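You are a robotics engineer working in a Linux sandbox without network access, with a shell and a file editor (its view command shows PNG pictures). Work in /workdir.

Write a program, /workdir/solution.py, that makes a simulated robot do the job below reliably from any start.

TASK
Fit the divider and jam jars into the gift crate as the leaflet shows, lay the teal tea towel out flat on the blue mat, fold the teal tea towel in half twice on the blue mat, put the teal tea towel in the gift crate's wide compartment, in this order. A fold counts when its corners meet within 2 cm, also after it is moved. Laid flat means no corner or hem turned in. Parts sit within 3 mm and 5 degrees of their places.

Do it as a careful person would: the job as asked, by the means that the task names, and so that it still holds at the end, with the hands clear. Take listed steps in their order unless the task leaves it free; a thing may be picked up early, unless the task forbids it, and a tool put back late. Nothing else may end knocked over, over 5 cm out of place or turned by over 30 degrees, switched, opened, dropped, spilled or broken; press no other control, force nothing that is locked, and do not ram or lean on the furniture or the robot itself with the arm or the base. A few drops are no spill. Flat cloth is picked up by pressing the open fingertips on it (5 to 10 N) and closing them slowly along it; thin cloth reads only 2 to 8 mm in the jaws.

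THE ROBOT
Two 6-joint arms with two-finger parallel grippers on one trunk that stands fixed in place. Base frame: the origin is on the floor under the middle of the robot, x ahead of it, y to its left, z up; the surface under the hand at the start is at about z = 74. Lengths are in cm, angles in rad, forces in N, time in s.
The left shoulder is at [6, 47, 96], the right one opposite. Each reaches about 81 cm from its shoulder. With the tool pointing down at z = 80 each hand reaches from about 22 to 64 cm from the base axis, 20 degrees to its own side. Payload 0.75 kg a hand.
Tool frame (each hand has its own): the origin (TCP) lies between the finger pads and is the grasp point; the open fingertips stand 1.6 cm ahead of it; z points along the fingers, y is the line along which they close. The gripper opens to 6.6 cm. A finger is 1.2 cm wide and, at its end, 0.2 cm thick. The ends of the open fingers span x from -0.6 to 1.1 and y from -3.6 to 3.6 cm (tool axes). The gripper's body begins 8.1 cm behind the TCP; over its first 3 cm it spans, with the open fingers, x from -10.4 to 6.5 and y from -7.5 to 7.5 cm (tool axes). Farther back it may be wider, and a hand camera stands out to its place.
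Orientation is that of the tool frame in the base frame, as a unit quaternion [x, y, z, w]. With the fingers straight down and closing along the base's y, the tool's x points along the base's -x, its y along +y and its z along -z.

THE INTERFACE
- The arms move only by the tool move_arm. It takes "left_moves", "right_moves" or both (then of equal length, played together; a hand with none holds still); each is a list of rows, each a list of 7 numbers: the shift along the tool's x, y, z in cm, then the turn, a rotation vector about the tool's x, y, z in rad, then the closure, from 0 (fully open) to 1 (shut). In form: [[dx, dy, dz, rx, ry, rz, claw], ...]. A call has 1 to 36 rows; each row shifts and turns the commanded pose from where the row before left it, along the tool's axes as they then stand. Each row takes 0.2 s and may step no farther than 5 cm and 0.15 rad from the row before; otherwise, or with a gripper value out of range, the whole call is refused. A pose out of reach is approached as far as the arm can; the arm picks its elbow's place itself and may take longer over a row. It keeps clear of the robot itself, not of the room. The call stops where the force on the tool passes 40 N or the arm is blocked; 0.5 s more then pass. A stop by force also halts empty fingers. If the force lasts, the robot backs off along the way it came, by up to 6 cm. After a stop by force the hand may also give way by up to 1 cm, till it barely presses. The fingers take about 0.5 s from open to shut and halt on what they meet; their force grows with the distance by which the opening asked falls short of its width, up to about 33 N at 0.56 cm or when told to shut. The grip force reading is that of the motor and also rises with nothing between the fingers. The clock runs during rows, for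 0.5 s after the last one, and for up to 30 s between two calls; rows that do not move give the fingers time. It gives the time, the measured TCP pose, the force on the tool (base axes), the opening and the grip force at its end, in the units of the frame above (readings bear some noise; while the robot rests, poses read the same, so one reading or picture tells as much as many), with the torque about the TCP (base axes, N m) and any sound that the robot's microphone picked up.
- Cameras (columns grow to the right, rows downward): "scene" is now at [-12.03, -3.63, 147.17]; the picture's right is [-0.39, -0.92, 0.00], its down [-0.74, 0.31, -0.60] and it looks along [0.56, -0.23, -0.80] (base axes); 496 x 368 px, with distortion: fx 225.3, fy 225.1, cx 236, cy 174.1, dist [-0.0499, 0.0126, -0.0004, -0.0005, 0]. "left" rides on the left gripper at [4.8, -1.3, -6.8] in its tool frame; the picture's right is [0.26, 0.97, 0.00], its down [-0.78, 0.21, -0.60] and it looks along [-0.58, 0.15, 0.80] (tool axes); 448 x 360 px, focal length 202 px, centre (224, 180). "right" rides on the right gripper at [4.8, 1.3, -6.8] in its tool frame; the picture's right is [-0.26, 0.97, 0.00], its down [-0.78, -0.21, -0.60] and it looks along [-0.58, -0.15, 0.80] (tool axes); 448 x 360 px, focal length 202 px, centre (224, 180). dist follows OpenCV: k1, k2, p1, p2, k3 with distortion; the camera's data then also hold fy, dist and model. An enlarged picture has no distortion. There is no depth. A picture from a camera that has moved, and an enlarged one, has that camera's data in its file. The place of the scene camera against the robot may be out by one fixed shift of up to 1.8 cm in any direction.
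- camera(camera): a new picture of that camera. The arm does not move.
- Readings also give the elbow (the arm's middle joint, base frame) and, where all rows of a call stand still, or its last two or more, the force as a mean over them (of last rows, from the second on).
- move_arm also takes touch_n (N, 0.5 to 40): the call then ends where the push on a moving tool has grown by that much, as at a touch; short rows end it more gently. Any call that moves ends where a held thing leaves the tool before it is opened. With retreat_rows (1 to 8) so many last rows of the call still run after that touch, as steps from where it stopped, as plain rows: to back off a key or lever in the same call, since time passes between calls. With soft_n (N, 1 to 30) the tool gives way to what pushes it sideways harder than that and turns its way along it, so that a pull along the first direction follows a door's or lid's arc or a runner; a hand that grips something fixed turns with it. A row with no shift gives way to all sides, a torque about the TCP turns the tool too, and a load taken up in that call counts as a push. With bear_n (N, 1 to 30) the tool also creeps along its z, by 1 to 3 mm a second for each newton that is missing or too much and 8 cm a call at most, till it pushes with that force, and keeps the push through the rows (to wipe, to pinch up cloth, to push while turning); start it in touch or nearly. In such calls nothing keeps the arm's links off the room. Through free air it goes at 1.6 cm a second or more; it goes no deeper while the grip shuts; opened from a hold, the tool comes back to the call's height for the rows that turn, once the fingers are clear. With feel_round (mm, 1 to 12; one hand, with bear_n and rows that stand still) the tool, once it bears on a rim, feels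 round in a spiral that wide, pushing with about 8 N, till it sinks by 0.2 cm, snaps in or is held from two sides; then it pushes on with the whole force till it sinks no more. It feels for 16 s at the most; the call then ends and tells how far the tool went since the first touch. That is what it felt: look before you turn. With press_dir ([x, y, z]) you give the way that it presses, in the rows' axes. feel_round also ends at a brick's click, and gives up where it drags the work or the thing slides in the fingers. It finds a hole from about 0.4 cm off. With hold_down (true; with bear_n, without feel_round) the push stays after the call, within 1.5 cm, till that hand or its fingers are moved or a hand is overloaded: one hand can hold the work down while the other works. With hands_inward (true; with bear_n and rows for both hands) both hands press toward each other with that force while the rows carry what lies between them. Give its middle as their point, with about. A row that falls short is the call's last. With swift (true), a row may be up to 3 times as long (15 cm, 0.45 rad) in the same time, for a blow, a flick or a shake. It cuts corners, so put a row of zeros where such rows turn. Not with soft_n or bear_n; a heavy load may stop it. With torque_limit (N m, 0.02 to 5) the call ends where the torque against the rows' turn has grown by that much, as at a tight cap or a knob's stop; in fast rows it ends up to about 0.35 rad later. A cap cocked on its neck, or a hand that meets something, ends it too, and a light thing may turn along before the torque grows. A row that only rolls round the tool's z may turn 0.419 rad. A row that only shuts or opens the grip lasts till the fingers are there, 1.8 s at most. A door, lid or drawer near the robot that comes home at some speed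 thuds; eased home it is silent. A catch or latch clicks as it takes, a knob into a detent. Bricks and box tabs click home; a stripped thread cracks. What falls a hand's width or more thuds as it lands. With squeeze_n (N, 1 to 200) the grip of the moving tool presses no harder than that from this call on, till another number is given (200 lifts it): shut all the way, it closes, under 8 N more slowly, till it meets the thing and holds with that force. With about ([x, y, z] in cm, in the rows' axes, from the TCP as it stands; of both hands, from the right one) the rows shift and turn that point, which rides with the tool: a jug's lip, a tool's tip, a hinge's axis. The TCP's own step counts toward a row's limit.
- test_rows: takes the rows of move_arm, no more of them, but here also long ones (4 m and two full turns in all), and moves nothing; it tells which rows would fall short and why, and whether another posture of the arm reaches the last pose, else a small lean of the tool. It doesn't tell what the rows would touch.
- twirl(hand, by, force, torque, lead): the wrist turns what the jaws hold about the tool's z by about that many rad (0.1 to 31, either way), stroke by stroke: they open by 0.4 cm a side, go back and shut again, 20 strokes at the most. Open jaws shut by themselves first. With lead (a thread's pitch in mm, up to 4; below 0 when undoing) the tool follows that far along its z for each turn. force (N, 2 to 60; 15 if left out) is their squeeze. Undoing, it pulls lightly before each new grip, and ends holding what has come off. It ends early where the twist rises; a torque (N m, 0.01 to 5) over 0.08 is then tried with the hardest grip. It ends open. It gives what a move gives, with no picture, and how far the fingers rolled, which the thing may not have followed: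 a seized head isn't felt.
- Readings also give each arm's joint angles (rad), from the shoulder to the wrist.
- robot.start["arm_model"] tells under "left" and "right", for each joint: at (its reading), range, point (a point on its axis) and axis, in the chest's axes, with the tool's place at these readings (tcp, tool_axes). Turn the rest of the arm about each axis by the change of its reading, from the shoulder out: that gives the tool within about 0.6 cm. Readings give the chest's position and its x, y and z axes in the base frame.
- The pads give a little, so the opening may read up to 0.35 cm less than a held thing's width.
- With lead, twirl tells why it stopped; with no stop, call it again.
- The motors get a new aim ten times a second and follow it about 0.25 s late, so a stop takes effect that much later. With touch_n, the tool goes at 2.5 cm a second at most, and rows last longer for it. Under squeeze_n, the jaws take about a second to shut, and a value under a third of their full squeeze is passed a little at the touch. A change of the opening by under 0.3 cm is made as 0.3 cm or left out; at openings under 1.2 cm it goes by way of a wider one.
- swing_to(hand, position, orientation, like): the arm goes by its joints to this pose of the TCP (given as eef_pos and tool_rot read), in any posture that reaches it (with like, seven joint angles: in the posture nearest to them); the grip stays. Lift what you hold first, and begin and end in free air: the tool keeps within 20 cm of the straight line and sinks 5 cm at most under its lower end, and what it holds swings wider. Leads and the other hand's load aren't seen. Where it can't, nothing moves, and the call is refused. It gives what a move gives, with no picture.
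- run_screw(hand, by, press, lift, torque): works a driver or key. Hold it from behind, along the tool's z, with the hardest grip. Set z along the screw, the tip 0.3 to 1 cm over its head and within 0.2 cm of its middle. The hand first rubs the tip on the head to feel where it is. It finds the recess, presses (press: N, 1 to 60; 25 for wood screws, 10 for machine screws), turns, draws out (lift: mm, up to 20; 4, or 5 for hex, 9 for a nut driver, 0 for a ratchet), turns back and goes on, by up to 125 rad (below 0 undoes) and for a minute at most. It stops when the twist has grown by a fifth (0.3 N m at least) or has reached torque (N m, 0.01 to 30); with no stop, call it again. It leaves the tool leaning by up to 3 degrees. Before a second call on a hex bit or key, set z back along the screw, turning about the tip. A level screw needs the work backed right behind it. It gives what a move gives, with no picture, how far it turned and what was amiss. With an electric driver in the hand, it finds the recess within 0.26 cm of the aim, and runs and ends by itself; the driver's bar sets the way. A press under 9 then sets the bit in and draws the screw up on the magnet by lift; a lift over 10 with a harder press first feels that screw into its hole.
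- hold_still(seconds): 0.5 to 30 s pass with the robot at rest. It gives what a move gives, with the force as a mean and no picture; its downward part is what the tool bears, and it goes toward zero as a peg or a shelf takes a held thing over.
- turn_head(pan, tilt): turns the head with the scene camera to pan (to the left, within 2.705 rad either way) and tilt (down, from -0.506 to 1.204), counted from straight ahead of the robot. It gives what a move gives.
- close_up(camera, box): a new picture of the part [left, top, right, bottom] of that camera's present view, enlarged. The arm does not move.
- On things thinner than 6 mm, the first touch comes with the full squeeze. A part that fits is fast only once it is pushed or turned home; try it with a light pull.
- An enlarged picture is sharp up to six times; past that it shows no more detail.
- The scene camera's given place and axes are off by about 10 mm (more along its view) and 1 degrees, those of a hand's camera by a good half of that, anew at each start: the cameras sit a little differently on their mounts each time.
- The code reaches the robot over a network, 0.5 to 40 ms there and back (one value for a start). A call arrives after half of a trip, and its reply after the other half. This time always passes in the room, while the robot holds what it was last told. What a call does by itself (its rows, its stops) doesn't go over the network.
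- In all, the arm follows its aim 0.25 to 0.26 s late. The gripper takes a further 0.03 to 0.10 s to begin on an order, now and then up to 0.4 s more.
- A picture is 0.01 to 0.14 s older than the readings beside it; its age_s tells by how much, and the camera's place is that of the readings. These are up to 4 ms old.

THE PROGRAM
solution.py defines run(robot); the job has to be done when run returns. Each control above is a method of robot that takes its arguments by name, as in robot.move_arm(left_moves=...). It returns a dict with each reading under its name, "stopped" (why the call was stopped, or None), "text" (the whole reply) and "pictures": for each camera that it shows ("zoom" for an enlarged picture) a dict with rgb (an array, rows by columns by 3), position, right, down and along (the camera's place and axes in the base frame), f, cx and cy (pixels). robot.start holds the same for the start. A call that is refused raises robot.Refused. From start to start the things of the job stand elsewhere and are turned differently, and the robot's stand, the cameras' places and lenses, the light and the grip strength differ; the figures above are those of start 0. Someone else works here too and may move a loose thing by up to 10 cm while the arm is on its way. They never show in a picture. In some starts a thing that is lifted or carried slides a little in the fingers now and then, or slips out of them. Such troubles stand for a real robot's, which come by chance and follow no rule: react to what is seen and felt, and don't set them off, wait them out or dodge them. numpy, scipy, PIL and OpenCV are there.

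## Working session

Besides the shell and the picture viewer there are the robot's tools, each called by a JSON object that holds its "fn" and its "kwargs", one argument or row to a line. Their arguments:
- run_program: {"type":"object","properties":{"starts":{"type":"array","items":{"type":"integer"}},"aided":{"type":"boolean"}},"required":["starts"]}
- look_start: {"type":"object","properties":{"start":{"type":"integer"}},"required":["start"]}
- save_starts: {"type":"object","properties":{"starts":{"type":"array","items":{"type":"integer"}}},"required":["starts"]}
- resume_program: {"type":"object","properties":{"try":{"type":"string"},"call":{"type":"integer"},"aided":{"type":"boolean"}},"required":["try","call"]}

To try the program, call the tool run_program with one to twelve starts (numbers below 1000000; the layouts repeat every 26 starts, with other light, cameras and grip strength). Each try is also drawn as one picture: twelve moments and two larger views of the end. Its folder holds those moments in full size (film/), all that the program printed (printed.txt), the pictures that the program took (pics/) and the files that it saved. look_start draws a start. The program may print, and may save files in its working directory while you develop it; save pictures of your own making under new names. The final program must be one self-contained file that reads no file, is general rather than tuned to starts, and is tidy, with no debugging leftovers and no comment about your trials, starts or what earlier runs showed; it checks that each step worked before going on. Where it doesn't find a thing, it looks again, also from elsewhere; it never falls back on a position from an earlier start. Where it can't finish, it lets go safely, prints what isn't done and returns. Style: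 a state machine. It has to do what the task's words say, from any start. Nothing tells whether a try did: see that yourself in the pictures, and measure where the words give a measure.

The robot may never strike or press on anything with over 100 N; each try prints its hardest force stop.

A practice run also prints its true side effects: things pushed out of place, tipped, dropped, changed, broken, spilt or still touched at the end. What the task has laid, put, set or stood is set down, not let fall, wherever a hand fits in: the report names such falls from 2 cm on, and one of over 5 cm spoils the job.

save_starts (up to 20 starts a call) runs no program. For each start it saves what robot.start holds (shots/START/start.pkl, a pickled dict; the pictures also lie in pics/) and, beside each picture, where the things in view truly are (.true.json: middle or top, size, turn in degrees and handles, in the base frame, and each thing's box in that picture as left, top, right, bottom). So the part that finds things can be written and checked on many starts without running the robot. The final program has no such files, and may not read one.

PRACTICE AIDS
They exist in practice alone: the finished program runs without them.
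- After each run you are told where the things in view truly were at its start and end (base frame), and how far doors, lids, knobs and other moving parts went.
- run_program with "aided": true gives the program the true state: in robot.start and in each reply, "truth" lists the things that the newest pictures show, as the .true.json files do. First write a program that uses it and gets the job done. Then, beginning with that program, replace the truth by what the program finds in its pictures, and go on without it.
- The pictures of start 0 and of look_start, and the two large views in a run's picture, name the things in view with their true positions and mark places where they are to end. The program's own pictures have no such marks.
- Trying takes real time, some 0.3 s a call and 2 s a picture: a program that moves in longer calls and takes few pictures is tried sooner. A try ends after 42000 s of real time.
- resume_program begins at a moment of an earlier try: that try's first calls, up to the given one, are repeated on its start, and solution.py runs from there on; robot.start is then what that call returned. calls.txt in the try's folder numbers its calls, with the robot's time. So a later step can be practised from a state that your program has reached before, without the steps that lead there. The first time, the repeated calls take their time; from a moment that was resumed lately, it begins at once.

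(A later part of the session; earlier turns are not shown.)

View /workdir/tmp/m.png

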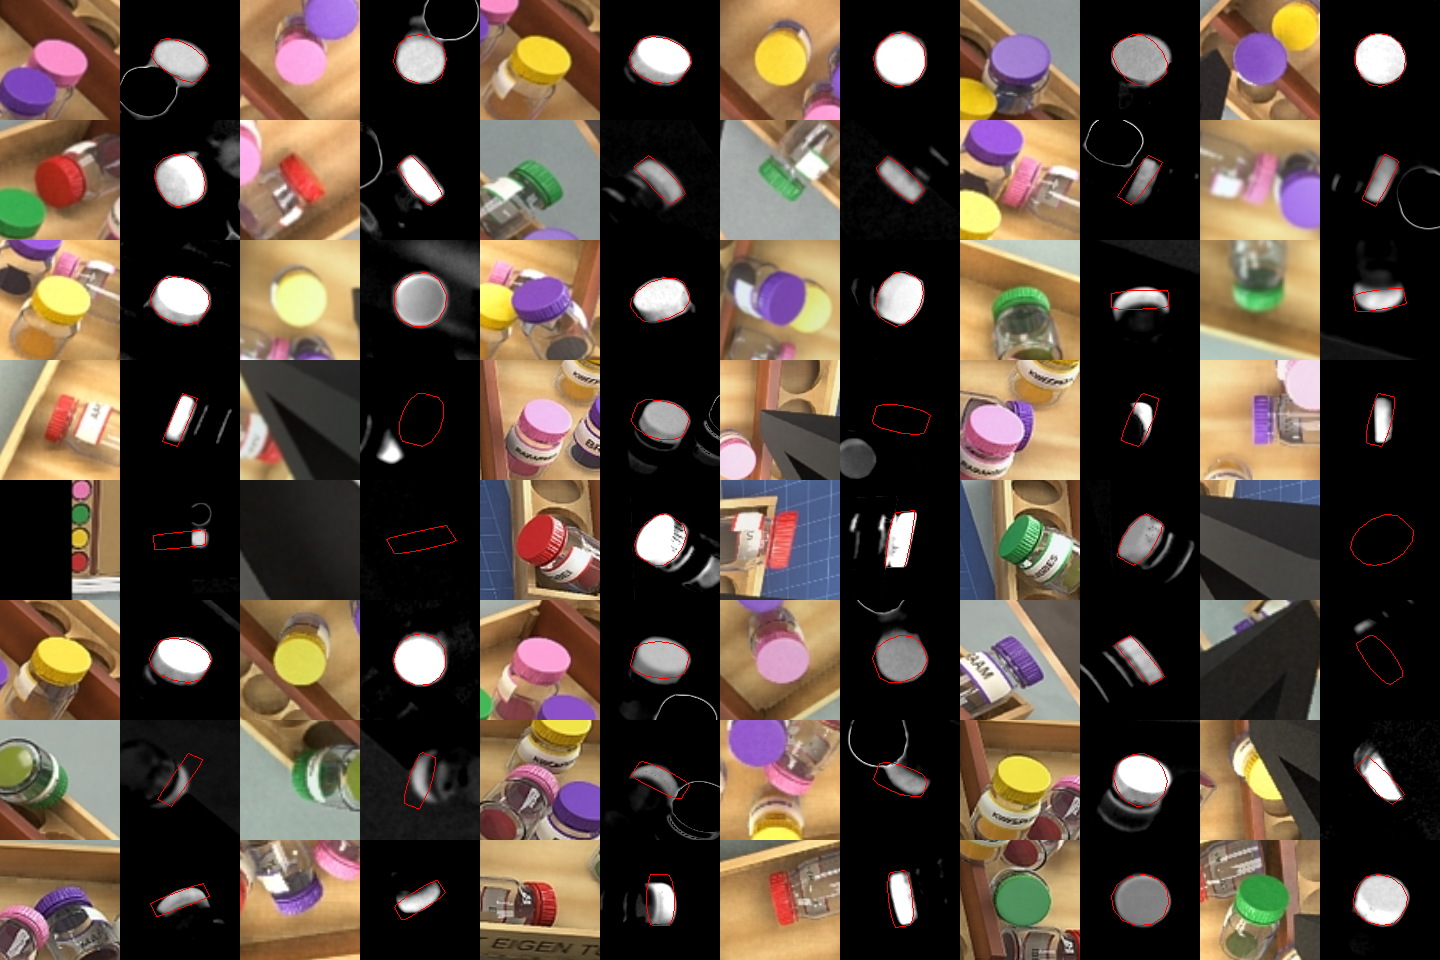

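```bash
cd /workdir && wc -l src/*.py && cat src/10_core.py src/30_rig.py
```

```text
   348 src/10_core.py
   160 src/20_vision.py
   110 src/30_rig.py
   270 src/40_crate_vision.py
   273 src/50_packer.py
   183 src/60_towel_vision.py
   556 src/70_folder.py
   160 src/90_main.py
  2060 total
import itertools
import re

import cv2
import numpy as np
from scipy import ndimage
from scipy.optimize import least_squares, linear_sum_assignment
from scipy.spatial.transform import Rotation

TABLE_Z = 74.0
UP = np.array([0.0, 0.0, 1.0])


class Retry(Exception):
    """A step did not work; the state machine decides what to try next."""


def first_that_works(plan, options):
    for option in options[:-1]:
        try:
            return plan(option)
        except Retry:
            pass
    return plan(options[-1])


# ---------------------------------------------------------------- geometry

def unit(v):
    v = np.asarray(v, float)
    return v / (np.linalg.norm(v, axis=-1, keepdims=True) + 1e-12)


def dist(a, b):
    return float(np.linalg.norm(np.subtract(a, b)))


def wrap(angle):
    return (angle + np.pi) % (2 * np.pi) - np.pi


def heading(v):
    return float(np.arctan2(v[1], v[0]))


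def along(angle):
    return np.array([np.cos(angle), np.sin(angle)])


def across(v):
    return np.array([-v[1], v[0]])


def at(xy, z):
    xy = np.asarray(xy, float)[..., :2]
    return np.concatenate([xy, np.broadcast_to(z, xy.shape[:-1])[..., None]], axis=-1)


def turn(rotvec):
    return Rotation.from_rotvec(rotvec).as_matrix()


def rotvec_of(matrix):
    return Rotation.from_matrix(matrix).as_rotvec()


def rot_y(angle):
    c, s = np.cos(angle), np.sin(angle)
    return np.array([[c, 0, s], [0, 1, 0], [-s, 0, c]])


def rot_z(angle):
    c, s = np.cos(angle), np.sin(angle)
    return np.array([[c, -s, 0], [s, c, 0], [0, 0, 1]])


def pointing_down(yaw, lean=(0.0, 0.0)):
    """Tool axes with the hand camera facing `yaw`; the fingertips lean toward the vector `lean` by its length."""
    return turn([lean[1], -lean[0], 0.0]) @ rot_z(yaw) @ np.diag([-1.0, 1.0, -1.0])


class Pose:
    """A rigid frame: origin p and axes R (columns)."""

    def __init__(self, p=(0.0, 0.0, 0.0), R=np.eye(3)):
        self.p, self.R = np.array(p, float), np.array(R, float)

    def __matmul__(self, other):
        return Pose(self.p + self.R @ other.p, self.R @ other.R)

    def __call__(self, points):
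        return np.asarray(points, float) @ self.R.T + self.p

    def inv(self):
        return Pose(-self.R.T @ self.p, self.R.T)

    def shifted(self, by):
        return Pose(self.p + by, self.R)

    def raised(self, height):
        return self.shifted(height * UP)

    def nudged(self, x):
        """This frame turned by x[:3] and shifted by x[3:], both in its own axes."""
        return self @ Pose(x[3:], turn(x[:3]))

    def offset_from(self, other):
        d = other.inv() @ self
        return np.r_[rotvec_of(d.R), d.p]

    @property
    def yaw(self):
        return heading(self.R[:, 0])


# ---------------------------------------------------------------- arms

UPPER_ARM = np.array([5.955, 0.0, 30.0])
FOREARM, HAND_LENGTH = 30.0, 19.97
FINGERTIP = 1.5
FULL_OPENING = 6.6
JOINT_LOW = np.array([-2.9, -1.7, 0.50, -2.0, 0.15, -3.0])
JOINT_HIGH = np.array([2.9, 1.18, 3.0, 2.0, 2.14, 3.0])
JOINT_FRICTION = np.array([0.0025, 0.019, 0.007, 0.0025, 0.004, 0.0035])
JOINT_SAG = np.array([0.0, -0.025, -0.005, 0.0, 0.0, 0.0])
MAX_LEAN = 0.7
MAX_ROWS = 36


class Arm:
    """Kinematics and state of one arm. Its joints trail the command by sag and friction, which it learns and leads."""

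    def __init__(self, side, start):
        self.side = side
        model = start["arm_model"][side]
        self.shoulder = np.add(start["chest position"], model["point"][1])
        mirror = np.sign(model["axis"][0][2])
        self.signs = np.array([mirror, 1, 1, mirror, 1, mirror])
        self.claw, self.adrift = 0.0, False
        self.offsets, self.base, self.mount = np.zeros(6), np.zeros(3), None
        self.read(start)
        self.goal = self.command = self.reading
        self.way, self.lag = np.zeros(6), np.c_[JOINT_SAG, JOINT_FRICTION]
        self.doubt = np.array([np.diag([0.01, 0.3 * f]) ** 2 for f in JOINT_FRICTION])

    def forward(self, q):
        upper = rot_z(q[0]) @ rot_y(q[1])
        fore = upper @ rot_y(q[2])
        R = fore @ rot_z(q[3]) @ rot_y(q[4]) @ rot_z(q[5])
        return Pose(self.shoulder + self.base + upper @ UPPER_ARM + FOREARM * fore[:, 2] + HAND_LENGTH * R[:, 2], R)

    def inverse(self, pose):
        w = pose.p - HAND_LENGTH * pose.R[:, 2] - self.shoulder - self.base
        upper, crank = np.linalg.norm(UPPER_ARM), np.arctan2(UPPER_ARM[0], UPPER_ARM[2])
        bend = np.arccos(np.clip((w @ w - upper ** 2 - FOREARM ** 2) / (2 * upper * FOREARM), -1, 1))
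        lift = np.arctan2(np.hypot(w[0], w[1]), w[2]) - np.arctan2(FOREARM * np.sin(bend),
                                                                   upper + FOREARM * np.cos(bend))
        q = [heading(w), lift - crank, bend + crank]
        m = (rot_z(q[0]) @ rot_y(q[1] + q[2])).T @ pose.R
        return np.array(q + [np.arctan2(m[1, 2], m[0, 2]), np.arccos(np.clip(m[2, 2], -1, 1)),
                             np.arctan2(m[2, 1], -m[2, 0])])

    def margin(self, pose):
        """How far (rad) the nearest joint stays from its end at this pose; below zero it is out of reach."""
        q = self.inverse(pose) - self.offsets
        return float(np.minimum(q - JOINT_LOW, JOINT_HIGH - q).min())

    def true_pose(self, q, reading):
        """Where the tool is at these motor readings, once the joints' offsets are allowed for."""
        return self.forward(q + self.offsets).shifted(reading.p - self.forward(q).p + self.base)

    def read(self, reply):
        self.q = np.delete(reply[self.side + "_joint angles"], 2) * self.signs
        self.reading = Pose(reply[self.side + "_eef_pos"], self.forward(self.q).R)
        self.pose = self.true_pose(self.q, self.reading)
        self.width = reply[self.side + "_width"]
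        self.force = np.array(reply[self.side + "_ft_force"])

    @property
    def tip(self):
        return self.pose([0.0, 0.0, FINGERTIP])

    @property
    def yaw(self):
        return heading(-self.pose.R[:, 0])

    def reach(self, tip, yaw, lean=(0.0, 0.0), level=False, margin=0.03):
        """The pose with the fingertips at `tip`, leaning outward as far as the reach needs (None if it is too far).

        With `level` it leans only about the closing line, so that both fingertips stay at one height."""
        way = unit(np.subtract(tip, self.shoulder)[:2])
        if level:
            way = along(yaw) * np.sign(along(yaw) @ way)
        for more in np.arange(0.0, MAX_LEAN, 0.02):
            R = pointing_down(yaw, more * way + lean)
            pose = Pose(tip - FINGERTIP * R[:, 2], R)
            if self.margin(pose) > margin and self.inverse(pose)[2] > np.interp(more, [0, 0.35, 0.6], [1.1, 1.0, 0.6]):
                return pose
        return None

    def within_reach(self, pose):
        """This pose or, if the arm cannot take it, one that leans differently about the fingertips."""
        return pose if self.margin(pose) > 0 else self.reach(pose(FINGERTIP * UP), heading(-pose.R[:, 0])) or pose

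    def loads(self):
        """The factors on each joint's sag and friction at the goal; the shoulder's grow with the reach."""
        factors = np.c_[np.ones(6), self.way]
        extension = dist(self.goal([0, 0, -12])[:2], self.shoulder[:2]) / 50
        factors[1] *= [extension, 0.3 + 0.7 * extension]
        return factors

    def learn_lag(self):
        """After a move through free air: a Kalman update of each joint's sag and friction from what it fell short by."""
        h = self.loads()
        ph = np.einsum("jab,jb->ja", self.doubt, h)
        gain = ph / (np.sum(ph * h, axis=1) + 0.002 ** 2)[:, None]
        self.lag = self.lag + gain * (self.inverse(self.goal) - self.inverse(self.pose))[:, None]
        self.doubt = self.doubt - gain[:, :, None] * ph[:, None]

    def line(self, a, b, count):
        """Poses on the straight line from a to b, turning the way the joints would."""
        qa, qb = self.inverse(a), self.inverse(b)
        return [Pose(a.p + t * (b.p - a.p), self.forward(qa + t * (qb - qa)).R)
                for t in np.arange(1, count + 1) / count]

    def steps(self, a, b, step):
        spin = np.abs(self.inverse(b) - self.inverse(a))
        angle = max(np.linalg.norm(rotvec_of(a.R.T @ b.R)), spin[5] - spin[0])
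        return max(1, int(np.ceil(max(dist(a.p, b.p) / step, angle / min(0.11, 0.06 * step)))))

    def commands(self, poses):
        """The commands under which the tool passes through these poses."""
        commands, q = [], self.inverse(self.pose)
        self.doubt = self.doubt + np.diag([0.0015 + 0.0002 * dist(self.pose.p, poses[-1].p), 0.0]) ** 2
        for self.goal in poses:
            need = self.inverse(self.goal) - q
            self.way = np.where(np.abs(need) > 0.001, np.sign(need), self.way)
            q = q + need
            commands.append(self.forward(q - self.offsets + np.sum(self.lag * self.loads(), axis=1)).shifted(-self.base))
        return commands

    def rows(self, commands, claws):
        """Gives (row, command after it) for each row that it takes to pass through these commands."""
        rows, here = [], self.command
        for there, claw in zip(commands, claws):
            x = there.offset_from(here)
            parts = int(max(np.linalg.norm(x[:3]) / 0.149, np.linalg.norm(x[3:]) / 4.95)) + 1
            for k in range(parts):
                row = [*turn(-x[:3] * k / parts) @ x[3:] / parts, *x[:3] / parts, claw]
                rows.append(([float(v) for v in row], here.nudged(x * (k + 1) / parts)))
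            here = there
        return rows


def claw_for(opening):
    return float(np.clip(1 - opening / FULL_OPENING, 0, 1))


class Body:
    """The robot's two arms and head."""

    def __init__(self, robot):
        self.robot = robot
        self.left, self.right = Arm("left", robot.start), Arm("right", robot.start)
        self.arms = (self.left, self.right)
        self.reply = robot.start

    def note(self, reply):
        self.reply = reply
        for arm in self.arms:
            arm.read(reply)
        return reply

    def send(self, rows, **options):
        """Plays {arm: rows}; gives the reason if that was stopped."""
        count = max(len(r) for r in rows.values())
        rows = {arm: r + [([0.0] * 6 + r[-1][0][6:], r[-1][1])] * (count - len(r)) for arm, r in rows.items()}
        done = 0
        while done < count:
            part = {arm: r[done:done + MAX_ROWS] for arm, r in rows.items()}
            reply = self.note(self.robot.move_arm(**{arm.side + "_moves": [row for row, _ in r]
                                                     for arm, r in part.items()}, **options))
            stopped, short = reply["stopped"], [arm for arm in rows if f"{arm.side} hand out of reach" in reply["text"]]
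            row = re.search(r"row (\d+)", stopped or "")
            played = int(row.group(1)) if row else min(MAX_ROWS, count - done)
            for arm, r in part.items():
                before = r[played - 2][1] if played > 1 else arm.command
                arm.claw, arm.command = r[played - 1][0][6], r[played - 1][1]
                if stopped:
                    way = unit(arm.command.p - before.p)
                    arm.command = arm.command.shifted(way * (way @ (arm.reading.p - arm.command.p)))
            if stopped: dbg('STOP', stopped[:110], [arm.width for arm in rows])  # DBG
            if short: dbg('STOP short (block)', re.findall('can: (.*)', reply['text']))  # DBG
            if short or stopped and "left the tool" not in stopped:
                for arm in rows:
                    arm.command, arm.adrift = arm.command if stopped else arm.commands([arm.pose])[0], True
                return stopped or "a pose was out of reach"
            done += played
        return None

    def move(self, routes, step=3.5, opening=None, free=True, **options):
        """Takes each arm of {arm: [poses]} through its poses on straight lines, all in step. A `free` move is to
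        meet nothing; any other gives the reason if it was stopped."""
        paths = {arm: [] for arm in routes}
        last = {arm: arm.pose for arm in routes}
        for goals in zip(*routes.values()):
            count = max(arm.steps(last[arm], goal, step) for arm, goal in zip(routes, goals))
            for arm, goal in zip(routes, goals):
                paths[arm] += arm.line(last[arm], goal, count)
                last[arm] = goal
        stopped = self.send({arm: arm.rows(arm.commands(path),
                                           itertools.repeat(arm.claw if opening is None else claw_for(opening)))
                             for arm, path in paths.items()}, **options)
        if free and stopped:
            raise Retry("a hand was held up on its way")
        for arm in routes:
            if free and not arm.adrift:
                arm.learn_lag()
        return stopped

    def go(self, arm, *poses, **options):
        return self.move({arm: poses}, **options)

    def grip(self, arms, opening, count=1, wait=0, **options):
        """Brings the fingers to this opening over `count` rows."""
        claws = {arm: [*np.linspace(arm.claw, claw_for(opening), count + 1)[1:], *[claw_for(opening)] * wait]
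                 for arm in arms}
        return self.send({arm: arm.rows([arm.command] * len(c), c) for arm, c in claws.items()}, **options)

    def press(self, arm, force, shifts, openings, **options):
        """Bears down with this force while the tool passes through the shifts and the fingers through the openings."""
        start = arm.command
        rows = arm.rows([start.shifted(shift) for shift in shifts], [claw_for(w) for w in openings])
        return self.send({arm: rows}, bear_n=force, press_dir=(start.R.T @ -UP).tolist(), **options)

    def jump(self, arm, goal):
        """Commands a nearby pose outright, so that the command is known again after a press or a stop."""
        command = arm.commands([goal])[0]
        try:
            self.note(self.robot.swing_to(hand=arm.side, position=command.p.tolist(),
                                          orientation=Rotation.from_matrix(command.R).as_quat().tolist()))
        except self.robot.Refused:
            dbg('STOP swing refused (block)')  # DBG
            arm.command, arm.adrift = arm.commands([arm.pose])[0], True
            self.go(arm, goal, free=False)
        else:
            arm.command, arm.adrift = command, False
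            arm.learn_lag()


# ---------------------------------------------------------------- the robot with its cameras

FINGER = np.array([[-0.7, 0.0, 1.7], [1.0, 0.0, 1.7], [-0.7, 0.4, 1.7], [1.6, 0.0, -3], [1.6, 4.0, -3],
                   [-1.5, 0.0, -5.5], [-1.5, 1.0, -8], [-1.5, 6, -8], [1.6, 0.0, -5.5], [1.6, 5, -5.5]])

TRUNK_FRONT, TRUNK_TOP = 18.3, 83.5


class Rig(Body):
    """The robot in a frame that is tied to the mat; the head stays still once the mat is found."""

    def __init__(self, robot):
        super().__init__(robot)
        self.mat = self.scene = None

    def park(self, *arms, opening=None):
        def route(arm):
            side = np.sign(arm.shoulder[1])
            return [arm.reach(at(arm.tip, max(arm.tip[2], TABLE_Z + 14)), arm.yaw) or arm.pose,
                    arm.reach(np.array([30.0, 58.0 * side, TABLE_Z + 30]), 0.45 * side)]

        first_that_works(lambda step: self.move({arm: route(arm) for arm in arms or self.arms}, step, opening), (3.5, 2.0, 1.5))
        for arm in arms or self.arms:
            if arm.adrift:
                self.jump(arm, arm.goal)

    def look(self, arm):
        view = View(self.robot.camera(camera=arm.side)["pictures"][arm.side], arm.mount and arm.pose @ arm.mount)
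        for side in (-1, 1):
            view.hide(arm.pose((FINGER + [0, arm.width / 2, 0]) * [1, side, 1]))
        return view

    def survey(self, centre, half, z=(TABLE_Z, TABLE_Z)):
        """An enlarged scene picture of the box over centre ± half."""
        corners = np.array([at(np.add(centre, np.multiply(half, s)), h)
                            for s in ((-1, -1), (-1, 1), (1, 1), (1, -1)) for h in z])
        pixels = self.scene.project(corners)
        middle, size = (pixels.max(axis=0) + pixels.min(axis=0)) / 2, np.array(self.scene.rgb.shape[1::-1])
        half_box = size * min(0.5, (np.ptp(pixels, axis=0) / size).max() / 2)
        middle = np.clip(middle, half_box, size - half_box)
        box = [int(v) for v in (*middle - half_box, *middle + half_box)]
        view = View(self.robot.close_up(camera="scene", box=box)["pictures"]["zoom"], self.scene.pose)
        view.hide(np.array([[x, y, TRUNK_TOP] for x in (0, TRUNK_FRONT) for y in (-65, 65)]))
        return view

    def look_over(self, arm, xy):
        """A picture of the table around this place from high in the hand, which is then parked again."""
        way, far = unit(xy - arm.shoulder[:2]), dist(xy, arm.shoulder[:2])
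        out = np.clip(far - 8, 25, 45)
        self.go(arm, arm.reach(at(arm.shoulder[:2] + out * way, TABLE_Z + 25), heading(way),
                               way * np.interp(far - out, [8, 25], [-0.25, 0])), opening=FULL_OPENING)
        view = self.look(arm)
        self.park(arm)
        return view

    def search(self, find, centre, half, z=(TABLE_Z, TABLE_Z)):
        """What `find` makes of a picture of this box from the head or, if that is nothing, of one from either hand."""
        found = find(self.survey(centre, half, z))
        for arm in (self.right, self.left):
            found = found or find(self.look_over(arm, centre))
        return found

    def aim_head(self, pan):
        """Turns the head to the table, finds the mat and calibrates the scene camera on it."""
        self.note(self.robot.turn_head(pan=pan, tilt=0.9))
        self.scene = View(self.robot.camera(camera="scene")["pictures"]["scene"])
        mat = find_mat(self.scene)
        view = None if mat is None else self.survey(mat, MAT_HALF + 3)
        pose = view and fit_grid(view, mat)
        if pose is None:
            raise Retry("the mat is not in view")
        view.pose = pose
        self.mat = mat + mat_cell([view], mat)
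        self.scene.pose = pose

    def calibrate(self, arm):
        """Finds the arm's joint offsets and its camera's mount from views of the mat in several postures."""
        side = np.sign(arm.shoulder[1])
        spots = [(-20, 4, 28, 0.8, 0.0), (-8, 2, 20, 0.0, 0.0), (-2, 0, 14, 0.7, 0.0), (4, 0, 10, 1.5, 0.15),
                 (-10, -6, 13, 2.6, 0.0), (6, 2, 12, 0.6, -0.2), (-10, -4, 9, -0.3, 0.2), (-6, -4, 14, -1.1, 0.0),
                 (-2, 0, 10, -1.9, -0.15)]
        shots, views = [], []
        for x, y, height, roll, lean in spots:
            xy = self.mat + [x, y - (10 if side < 0 else 0)]
            way = unit(xy - arm.shoulder[:2])
            xy = arm.shoulder[:2] + way * min(dist(xy, arm.shoulder[:2]), 63.0)
            self.go(arm, arm.reach(at(xy, TABLE_Z + height), heading(way) + side * roll, lean * across(way)),
                    opening=FULL_OPENING)
            view = self.look(arm)
            view.pose = fit_grid(view, self.mat)
            if view.pose:
                views.append(view)
                shots.append((arm.q, arm.reading, view.pose))
                misfit = fit_arm(arm, arm.reading.inv() @ view.given, shots)
                self.note(self.reply)
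        if len(shots) < 4 or misfit > 1.5:
            raise Retry(f"the {arm.side} hand could not be calibrated")
        arm.base = arm.base + at(-mat_cell(views, self.mat), 0)
        self.note(self.reply)
        dbg('cal', len(shots), round(misfit, 2))  # DBG

    def recentre(self):
        """Moves the frame from the mat's roughly known place to where the arms' own readings put it."""
        shift = at(np.mean([arm.base for arm in self.arms], axis=0), 0)
        self.mat, self.scene.pose = self.mat - shift[:2], self.scene.pose.shifted(-shift)
        for arm in self.arms:
            arm.base, arm.goal = arm.base - shift, arm.goal.shifted(-shift)
        self.note(self.reply)
```

```bash
cd /workdir && cat src/50_packer.py src/90_main.py
```

```text
# ---------------------------------------------------------------- divider and jars

GRIP_DEPTH = 1.5
JAR_WIDTH, JAR_LIFT = 4.3, 8.0
DIVIDER_TILT = -0.15


def divider_pose(x, y, foot, tilt):
    """The divider's top face when the middle of its foot is at this height and this far from its place."""
    return Pose([SLOT_X + x, y, foot], rot_y(tilt)) @ Pose(DIVIDER[2] * UP)


class Packer(Rig):
    """Fits the parts into the crate with the right hand. Their poses (top faces) are kept in the crate's frame."""

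    def __init__(self, robot):
        super().__init__(robot)
        self.plan = self.crate = self.divider = self.held = self.origin = None
        self.lids, self.divider_fitted = {}, False

    # -- looking

    def read_plan(self):
        self.park(self.right)
        for y in (-15, -40, 10, 35):
            self.plan = self.plan or read_leaflet(self.survey(self.mat + [30, y], (5, 30), (TABLE_Z, TABLE_Z + 22)))
        self.plan = self.plan or self.search(read_leaflet, self.mat + [30, -15], (5, 45), (TABLE_Z, TABLE_Z + 22))
        if not self.plan:
            raise Retry("the leaflet could not be read")

    def survey_crate(self):
        """Finds the crate and its parts; what the head cannot make out is looked for from the hand."""
        self.park(self.right)
        guesses = self.search(guess_crate, np.array([48, -20]), (28, 55))
        if self.crate:
            guesses = [guess for guess in guesses if abs(wrap(guess.yaw - self.crate.yaw)) < np.pi / 4] + [self.crate]
        if not guesses:
            raise Retry("the crate is not in view")
        view = self.survey(guesses[0].p[:2], (23, 23), (TABLE_Z, TABLE_Z + LID_TOP))
        crate = fit_crate(view, guesses, 1.6, 0.35) or fit_crate(self.look_over(self.right, guesses[0].p[:2]), guesses, 1.6, 0.35)
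        if crate is None:
            raise Retry("the crate could not be made out")
        lids = {colour: crate @ lid for colour, lid in self.lids.items() if shows_lid(view, colour, crate @ lid)}
        lids |= find_lids(view, crate)
        divider = crate @ self.divider if self.divider_fitted else None
        if divider is None or len(lids) < len(POCKETS):
            other = self.look_over(self.right, crate.p[:2])
            dbg('crate', 'second look' if divider else 'two views', list(lids), keep=(view, crate, other))  # DBG
            lids, divider = find_lids(other, crate) | lids, divider or locate_divider((view, other), crate)
        self.crate, self.divider = crate, divider and between_walls(crate.inv() @ divider)
        self.lids = {colour: crate.inv() @ lid for colour, lid in lids.items()}
        if not self.sight_crate(view, 0.8) and not self.sight_crate(self.look_over(self.right, crate.p[:2]), 0.7):
            self.crate = None
            raise Retry("the crate could not be made out")
        self.lids = {colour: self.crate.inv() @ lid for colour, lid in lids.items()}

    def crate_in(self, view, least):
        for lid in self.lids.values():
            view.hide((self.crate @ lid)(JAR_BODY))
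        if self.divider:
            view.hide((self.crate @ self.divider)(DIVIDER_BODY))
        crate = fit_crate(view, [self.crate], 0.8, least)
        dbg('crate', '%.2f' % fit_crate.share, crate and self.crate.inv()(crate.p), keep=fit_crate.share < 0.7 and (view, self.crate))  # DBG
        return crate

    def sight_crate(self, view, least=0.6):
        """Corrects the crate's pose from a picture; one from the hand makes it right for the arm's present posture."""
        crate = self.crate_in(view, least)
        self.crate = crate or self.crate
        return crate is not None

    def place_of(self, colour):
        return Pose(at(POCKETS[self.plan.index(colour)], LID_TOP))

    def loose_jars(self):
        """The jars that are not in their pockets, the one nearest to the rack first; those not seen come last."""
        loose = [c for c in self.plan if c not in self.lids or dist(self.lids[c].p, self.place_of(c).p) > 0.8]
        return sorted(loose, key=lambda c: self.lids[c].p[0] if c in self.lids else np.inf)

    # -- holding

    def grasp_for(self, places, turns):
        """The tool's pose against a part's top face that best reaches it at all these places; the fingers close
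        across the crate, turned from that by one of `turns`."""
        options = []
        for yaw, lean in itertools.product(np.add.outer([-np.pi / 2, np.pi / 2], turns).ravel(), np.arange(-0.4, 0.41, 0.05)):
            R = pointing_down(yaw, lean * along(yaw))
            grasp = Pose(-GRIP_DEPTH * UP - FINGERTIP * R[:, 2], R)
            margin = min(self.right.margin(self.crate @ place @ grasp) for place in places)
            options.append((min(margin, 0.25) - 0.5 * abs(lean) - 0.1 * abs(np.cos(yaw)) + 0.01 * margin, margin, grasp))
        _, margin, grasp = max(options, key=lambda option: option[0] - 10 * (option[1] < 0.02))
        if margin < 0.02:
            raise Retry("a part is out of reach")
        return grasp

    def approach(self, pose, opening, height=4.0):
        self.go(self.right, pose.raised(height + 4), pose.raised(height), opening=opening)
        return self.look(self.right)

    def take(self, part, grasp, width):
        """Grips the part whose top face is at this pose."""
        arm = self.right
        self.go(arm, (part @ grasp).raised(1.2), step=1.2)
        self.go(arm, part @ grasp, step=0.6)
        self.grip([arm], 0)
        dbg('take', arm.width, arm.pose.p - arm.goal.p)  # DBG
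        if abs(arm.width - width) > 0.35:
            self.let_go(width + 1.2)
            raise Retry("the grip missed")
        self.held, self.origin = arm.pose.inv() @ part, self.crate.inv() @ part

    @property
    def carried(self):
        """The held part's pose in the crate's frame."""
        return self.crate.inv() @ self.right.pose @ self.held

    def check_hold(self):
        if self.right.width < 0.5:
            dbg('SLIP', self.carried.p)  # DBG
            self.held = None
            raise Retry("a part slipped out of the fingers")

    def carry(self, *places, step, free=True):
        """Takes the held part through these poses."""
        self.go(self.right, *(self.crate @ place @ self.held.inv() for place in places), step=step, free=free)
        self.check_hold()

    def lift(self, top):
        self.carry(Pose(at(self.carried.p, top), self.carried.R), step=1.2)

    def sweep(self, place, way):
        """Slides the held part to this pose, pushing on along `way` while friction holds it back; gives the last aim."""
        for extra in np.arange(0.3, 1.31, 0.2):
            aim = place.shifted(np.multiply(way, extra))
            self.carry(aim, step=0.15, free=False)
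            if (self.carried.p - place.p) @ way > -0.05:
                break
        dbg('sweep', extra, self.carried([0, 0, -4.8]) - [SLOT_X, 0, 0], self.right.force)  # DBG
        return aim

    def seat(self, force, lowest):
        """Presses the held part down for as long as it sinks, or to about `lowest`; gives its top's height."""
        for _ in range(8):
            before = self.carried.p[2]
            self.press(self.right, force, np.zeros((8, 3)), [0] * 8)
            self.check_hold()
            if self.carried.p[2] > before - 0.1 or self.carried.p[2] < lowest:
                break
        return self.carried.p[2]

    def ease_off(self, height):
        self.jump(self.right, self.right.pose.raised(height))

    def let_go(self, opening):
        self.grip([self.right], opening, count=3, wait=1)
        self.held = None
        self.ease_off(0.8)
        self.go(self.right, self.right.pose.raised(6), step=1.5)

    def put_back(self):
        """Sets the held part down where it was taken from; the divider goes in askew, to clear the walls."""
        place = self.origin if self.right.width > 2 else Pose(self.origin.p * [1, 0, 1], rot_z(0.2))
        self.lift(place.p[2] + JAR_LIFT)
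        self.carry(place.raised(JAR_LIFT), place.raised(1), step=1.5)
        self.seat(4, place.p[2] - 0.2)
        self.let_go(self.right.width + 1.2)

    # -- the divider

    def insert_divider(self, side):
        """Lands the divider on the nearer posts, slides one end to its wall so that the other clears the rim,
        and sweeps the low edge across until it catches in both slots."""
        self.lift(DIVIDER_TOP + 6.4)
        self.carry(divider_pose(0.75, -0.15 * side, 6.5, DIVIDER_TILT), step=1.0)
        self.divider = self.carried
        self.sight_crate(self.look(self.right))
        self.carry(divider_pose(0.75, -0.15 * side, 4.7, DIVIDER_TILT), step=0.4)
        posts = self.seat(5, DIVIDER_TOP + 2) - DIVIDER[2]
        dbg('landed', self.carried([0, 0, -4.8]) - [SLOT_X, 0, 0])  # DBG
        self.ease_off(0.2)
        aim = self.sweep(divider_pose(0.7, 0.25 * side, posts - 0.05, DIVIDER_TILT), [0, side, 0])
        self.carry(aim.raised(-0.4), step=0.15, free=False)
        foot = self.carried.p[2] - DIVIDER[2]
        dbg('sweep drop %.2f' % (posts - foot))  # DBG
        seated = foot > posts - 0.75 and self.sweep_into_slots(min(posts, foot))
        dbg('seated', seated, self.carried.p)  # DBG
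        if not seated:
            self.ease_off(0.5)
            self.level_divider()
        return seated

    def sweep_into_slots(self, foot):
        self.carry(divider_pose(0.6, 0, foot - 0.4, DIVIDER_TILT), step=0.15, free=False)
        self.sweep(divider_pose(-0.25, 0, foot - 0.6, DIVIDER_TILT), [-1, 0, 0])
        self.carry(divider_pose(-0.4, 0, foot - 1.0, 0), divider_pose(-0.15, 0, foot - 1.4, 0), step=0.15, free=False)
        return self.seat(5, DIVIDER_TOP - 0.3) < DIVIDER_TOP + 0.7

    def level_divider(self):
        """Presses the divider on the crate's end wall, which levels it if it has turned in the fingers."""
        ledge = divider_pose(CRATE_WALL / 2 - CRATE_HALF[0] - SLOT_X, 0, CRATE_RIM, 0)
        self.lift(ledge.p[2] + 3.5)
        self.carry(ledge.raised(3.5), step=1.0)
        self.carry(ledge.raised(0.6), step=0.4, free=False)
        self.seat(5, ledge.p[2] - 0.5)
        dbg('levelled', self.carried.p - ledge.p)  # DBG
        self.ease_off(0.5)

    def fit_divider(self):
        grasp = self.grasp_for([self.divider, divider_pose(0, 0, CRATE_FLOOR, 0), divider_pose(0, 0, 7, DIVIDER_TILT)], [0.0])
        view = self.approach(self.crate @ self.divider @ grasp, 3.2, 5.5)
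        if not shows_divider(view, self.crate @ self.divider) or not self.sight_crate(view):
            raise Retry("the divider is not where it was")
        self.take(self.crate @ self.divider, grasp, DIVIDER[0] - 0.1)
        self.held = Pose(self.held.p * [1, 0, 1], grasp.R.T)
        if not any(self.insert_divider(side) for side in (1, -1) * 2):
            raise Retry("the divider does not go into its slots")
        self.let_go(2.6)

    # -- the jars

    def lid_offset(self, view, colour):
        """How much higher than reckoned the held lid shows in the hand's picture."""
        reckoned = self.right.pose @ self.held
        lid = fit_lid(view, colour, reckoned, np.outer(np.arange(-1.6, 0.8, 0.1), UP), (0.02, 0.1, 0.3))
        dbg('held', lid and (self.right.pose.inv() @ lid).p, '%.2f' % fit_lid.share, keep=lid is None and (view, self.crate))  # DBG
        return lid and lid.p[2] - reckoned.p[2]

    def follow_slide(self, colour, offset):
        """Looks whether the jar has slid down in the fingers since its lid had this offset, and allows for that."""
        view = self.look(self.right)
        now = self.lid_offset(view, colour)
        if None not in (now, offset) and now < offset - 0.35:
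            dbg('SLIDE %.2f' % (now - offset))  # DBG
            self.held = self.held @ Pose((now - offset) * UP)
        return view

    def insert_jar(self, colour, aim, offset):
        """Lowers the jar onto its pocket and presses lightly; if it stays on the rim it is lifted again."""
        self.carry(aim.raised(3.6), step=1.0)
        view = self.follow_slide(colour, offset)
        view.hide((self.right.pose @ self.held)(JAR_BODY))
        if not self.crate_in(view, 0.25):
            raise Retry("the crate is not where it was")
        self.carry(aim.raised(2.8), step=0.4)
        self.carry(aim.raised(1.7), step=0.3, free=False)
        dbg('over', self.carried([0, 0, -6.8]) - at(self.place_of(colour).p, 0.6))  # DBG
        seated = self.seat(3, LID_TOP) < LID_TOP + 0.6
        if not seated:
            self.ease_off(0.6)
            self.lift(LID_TOP + 4.4)
        dbg('jar', seated)  # DBG
        return seated

    def fit_jar(self, colour):
        place, lid = self.place_of(colour), self.lids[colour]
        grasp = self.grasp_for([pose.raised(h) for pose in (lid, place) for h in (0, JAR_LIFT)], np.linspace(-0.6, 0.6, 5))
        if not self.sight_crate(self.approach(self.crate @ place @ grasp, 5.8)):
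            raise Retry("the crate is not where it was")
        lid = standing_lid(self.approach(self.crate @ lid @ grasp, 5.8), colour, self.crate @ lid, 0.9, 0.05)
        if lid is None:
            raise Retry(f"the {colour} jar is not where it was")
        self.take(lid, grasp, JAR_WIDTH)
        del self.lids[colour]
        offset = self.lid_offset(self.look(self.right), colour)
        self.lift(LID_TOP + JAR_LIFT)
        self.carry(place.raised(JAR_LIFT), step=2.5)
        self.follow_slide(colour, offset)
        if not any(self.insert_jar(colour, place.shifted([0, y, 0]), offset) for y in (0, -0.17, 0.17, -0.33)):
            raise Retry(f"the {colour} jar does not go into its pocket")
        self.lids[colour] = place
        self.let_go(5.3)


# ---------------------------------------------------------------- the job

STEPS = ("fit the divider", "fit the jars", "lay the towel out flat", "fold the towel", "fold the towel again",
         "put the towel in the crate")

# state: (how often it may be entered, the state that follows when it runs into trouble)
STATES = {"set_up": (3, "set_up"),
          "leaflet": (3, "leaflet"),
          "check_crate": (24, "check_crate"),
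          "place_divider": (8, "check_crate"),
          "place_jars": (12, "check_crate"),
          "check_towel": (45, "check_towel"),
          "spread": (9, "check_towel"),
          "untuck": (18, "check_towel"),
          "smooth": (27, "check_towel"),
          "first_fold": (3, "check_towel"),
          "second_fold": (4, "check_towel"),
          "slide_back": (4, "check_towel"),
          "put_away": (4, "check_towel"),
          "check_packed": (3, "check_packed")}


class Job(Folder):
    """The state machine. The checking states look at what has been done so far and name the step that is due."""

    def __init__(self, robot):
        super().__init__(robot)
        self.visits, self.done, self.smoothings = dict.fromkeys(STATES, 0), 0, 0

    def may_enter(self, state):
        return self.visits[state] < STATES[state][0]

    def due(self, done, state):
        self.done = done
        return state

    def set_up(self):
        self.park(opening=FULL_OPENING)
        self.aim_head((-0.05, -0.15, 0.05)[self.visits["set_up"] - 1])
        for arm in self.arms:
            self.calibrate(arm)
            self.park(arm)
        self.recentre()
        return "leaflet"

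    def leaflet(self):
        self.read_plan()
        return "check_crate"

    def check_crate(self):
        self.survey_crate()
        if self.divider is None:
            raise Retry("the divider is not in view")
        self.divider_fitted = dist(self.divider.p, (SLOT_X, 0, DIVIDER_TOP)) < 0.4 and abs(self.divider.yaw) < 0.03
        if not self.divider_fitted:
            return self.due(0, "place_divider")
        if self.loose_jars():
            return self.due(1, "place_jars")
        return self.due(2, "check_towel")

    def place_divider(self):
        self.fit_divider()
        return "check_crate"

    def place_jars(self):
        for colour in self.loose_jars():
            if colour not in self.lids:
                raise Retry(f"the {colour} jar is not in view")
            self.fit_jar(colour)
        return "check_crate"

    def check_towel(self):
        cloth = self.survey_towel()
        if self.done >= 4 and cloth.is_folded(2):
            return self.due(5, "slide_back" if self.too_far_left() > 0 else "put_away")
        if self.done >= 3 and cloth.is_folded(1):
            return self.due(4, "second_fold")
        tucked = bool(cloth.dog_ears())
        if cloth.is_flat(short=0.8 + 0.25 * self.smoothings, uneven=1.2 + 0.15 * self.smoothings) and not tucked:
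            return self.due(3, "first_fold")
        if cloth.is_flat(short=4.5, uneven=4.5) and self.smoothings < 3 - tucked:
            return self.due(2, "untuck" if tucked else "smooth")
        if self.done >= 3: return None  # DBG
        return self.due(2, "spread")

    def spread(self):
        self.smoothings = 0
        self.spread_further()
        return "check_towel"

    def untuck(self):
        self.unroll_corner()
        self.survey_towel()
        return "smooth"

    def smooth(self):
        self.smoothings += 1
        self.pull_taut()
        return "check_towel"

    def first_fold(self):
        self.fold_lengthwise()
        return "check_towel"

    def second_fold(self):
        self.fold_crosswise()
        return "check_towel"

    def slide_back(self):
        self.slide_right()
        return "check_towel"

    def put_away(self):
        self.survey_crate()
        self.stow()
        return "check_packed"

    def check_packed(self):
        self.park()
        self.survey_crate()
        stowed = self.search(self.shows_stowed_towel, self.crate.p[:2], (20, 20), (TABLE_Z, TABLE_Z + LID_TOP))
        dbg_crate(self)  # DBG
        return self.due(1 if self.loose_jars() else 6 if stowed else 5, None)

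    def let_go_safely(self):
        if self.held:
            self.put_back()
        elif self.done >= 2:
            self.put_cloth_down()

    def insist(self, action):
        for _ in range(3):
            try:
                return action()
            except (Retry, self.robot.Refused) as trouble:
                print(trouble)

    def work(self):
        state = "set_up"
        state = getattr(self, 'first_state', state)  # DBG
        while state and self.may_enter(state):
            dbg_state(self, state)  # DBG
            if state == getattr(self, 'until', 0): return  # DBG
            self.visits[state] += 1
            try:
                state = getattr(self, state)()
            except (Retry, self.robot.Refused) as trouble:
                print(f"{state}: {trouble}")
                dbg('RETRY', state, trouble)  # DBG
                if getattr(self, 'once', 0): return  # DBG
                self.insist(self.let_go_safely)
                state = STATES[state][1]
        self.insist(lambda: self.park(opening=FULL_OPENING))
        print("Not done: " + ", ".join(STEPS[self.done:]) if self.done < len(STEPS) else "Done.")


def run(robot):
    Job(robot).work()
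```

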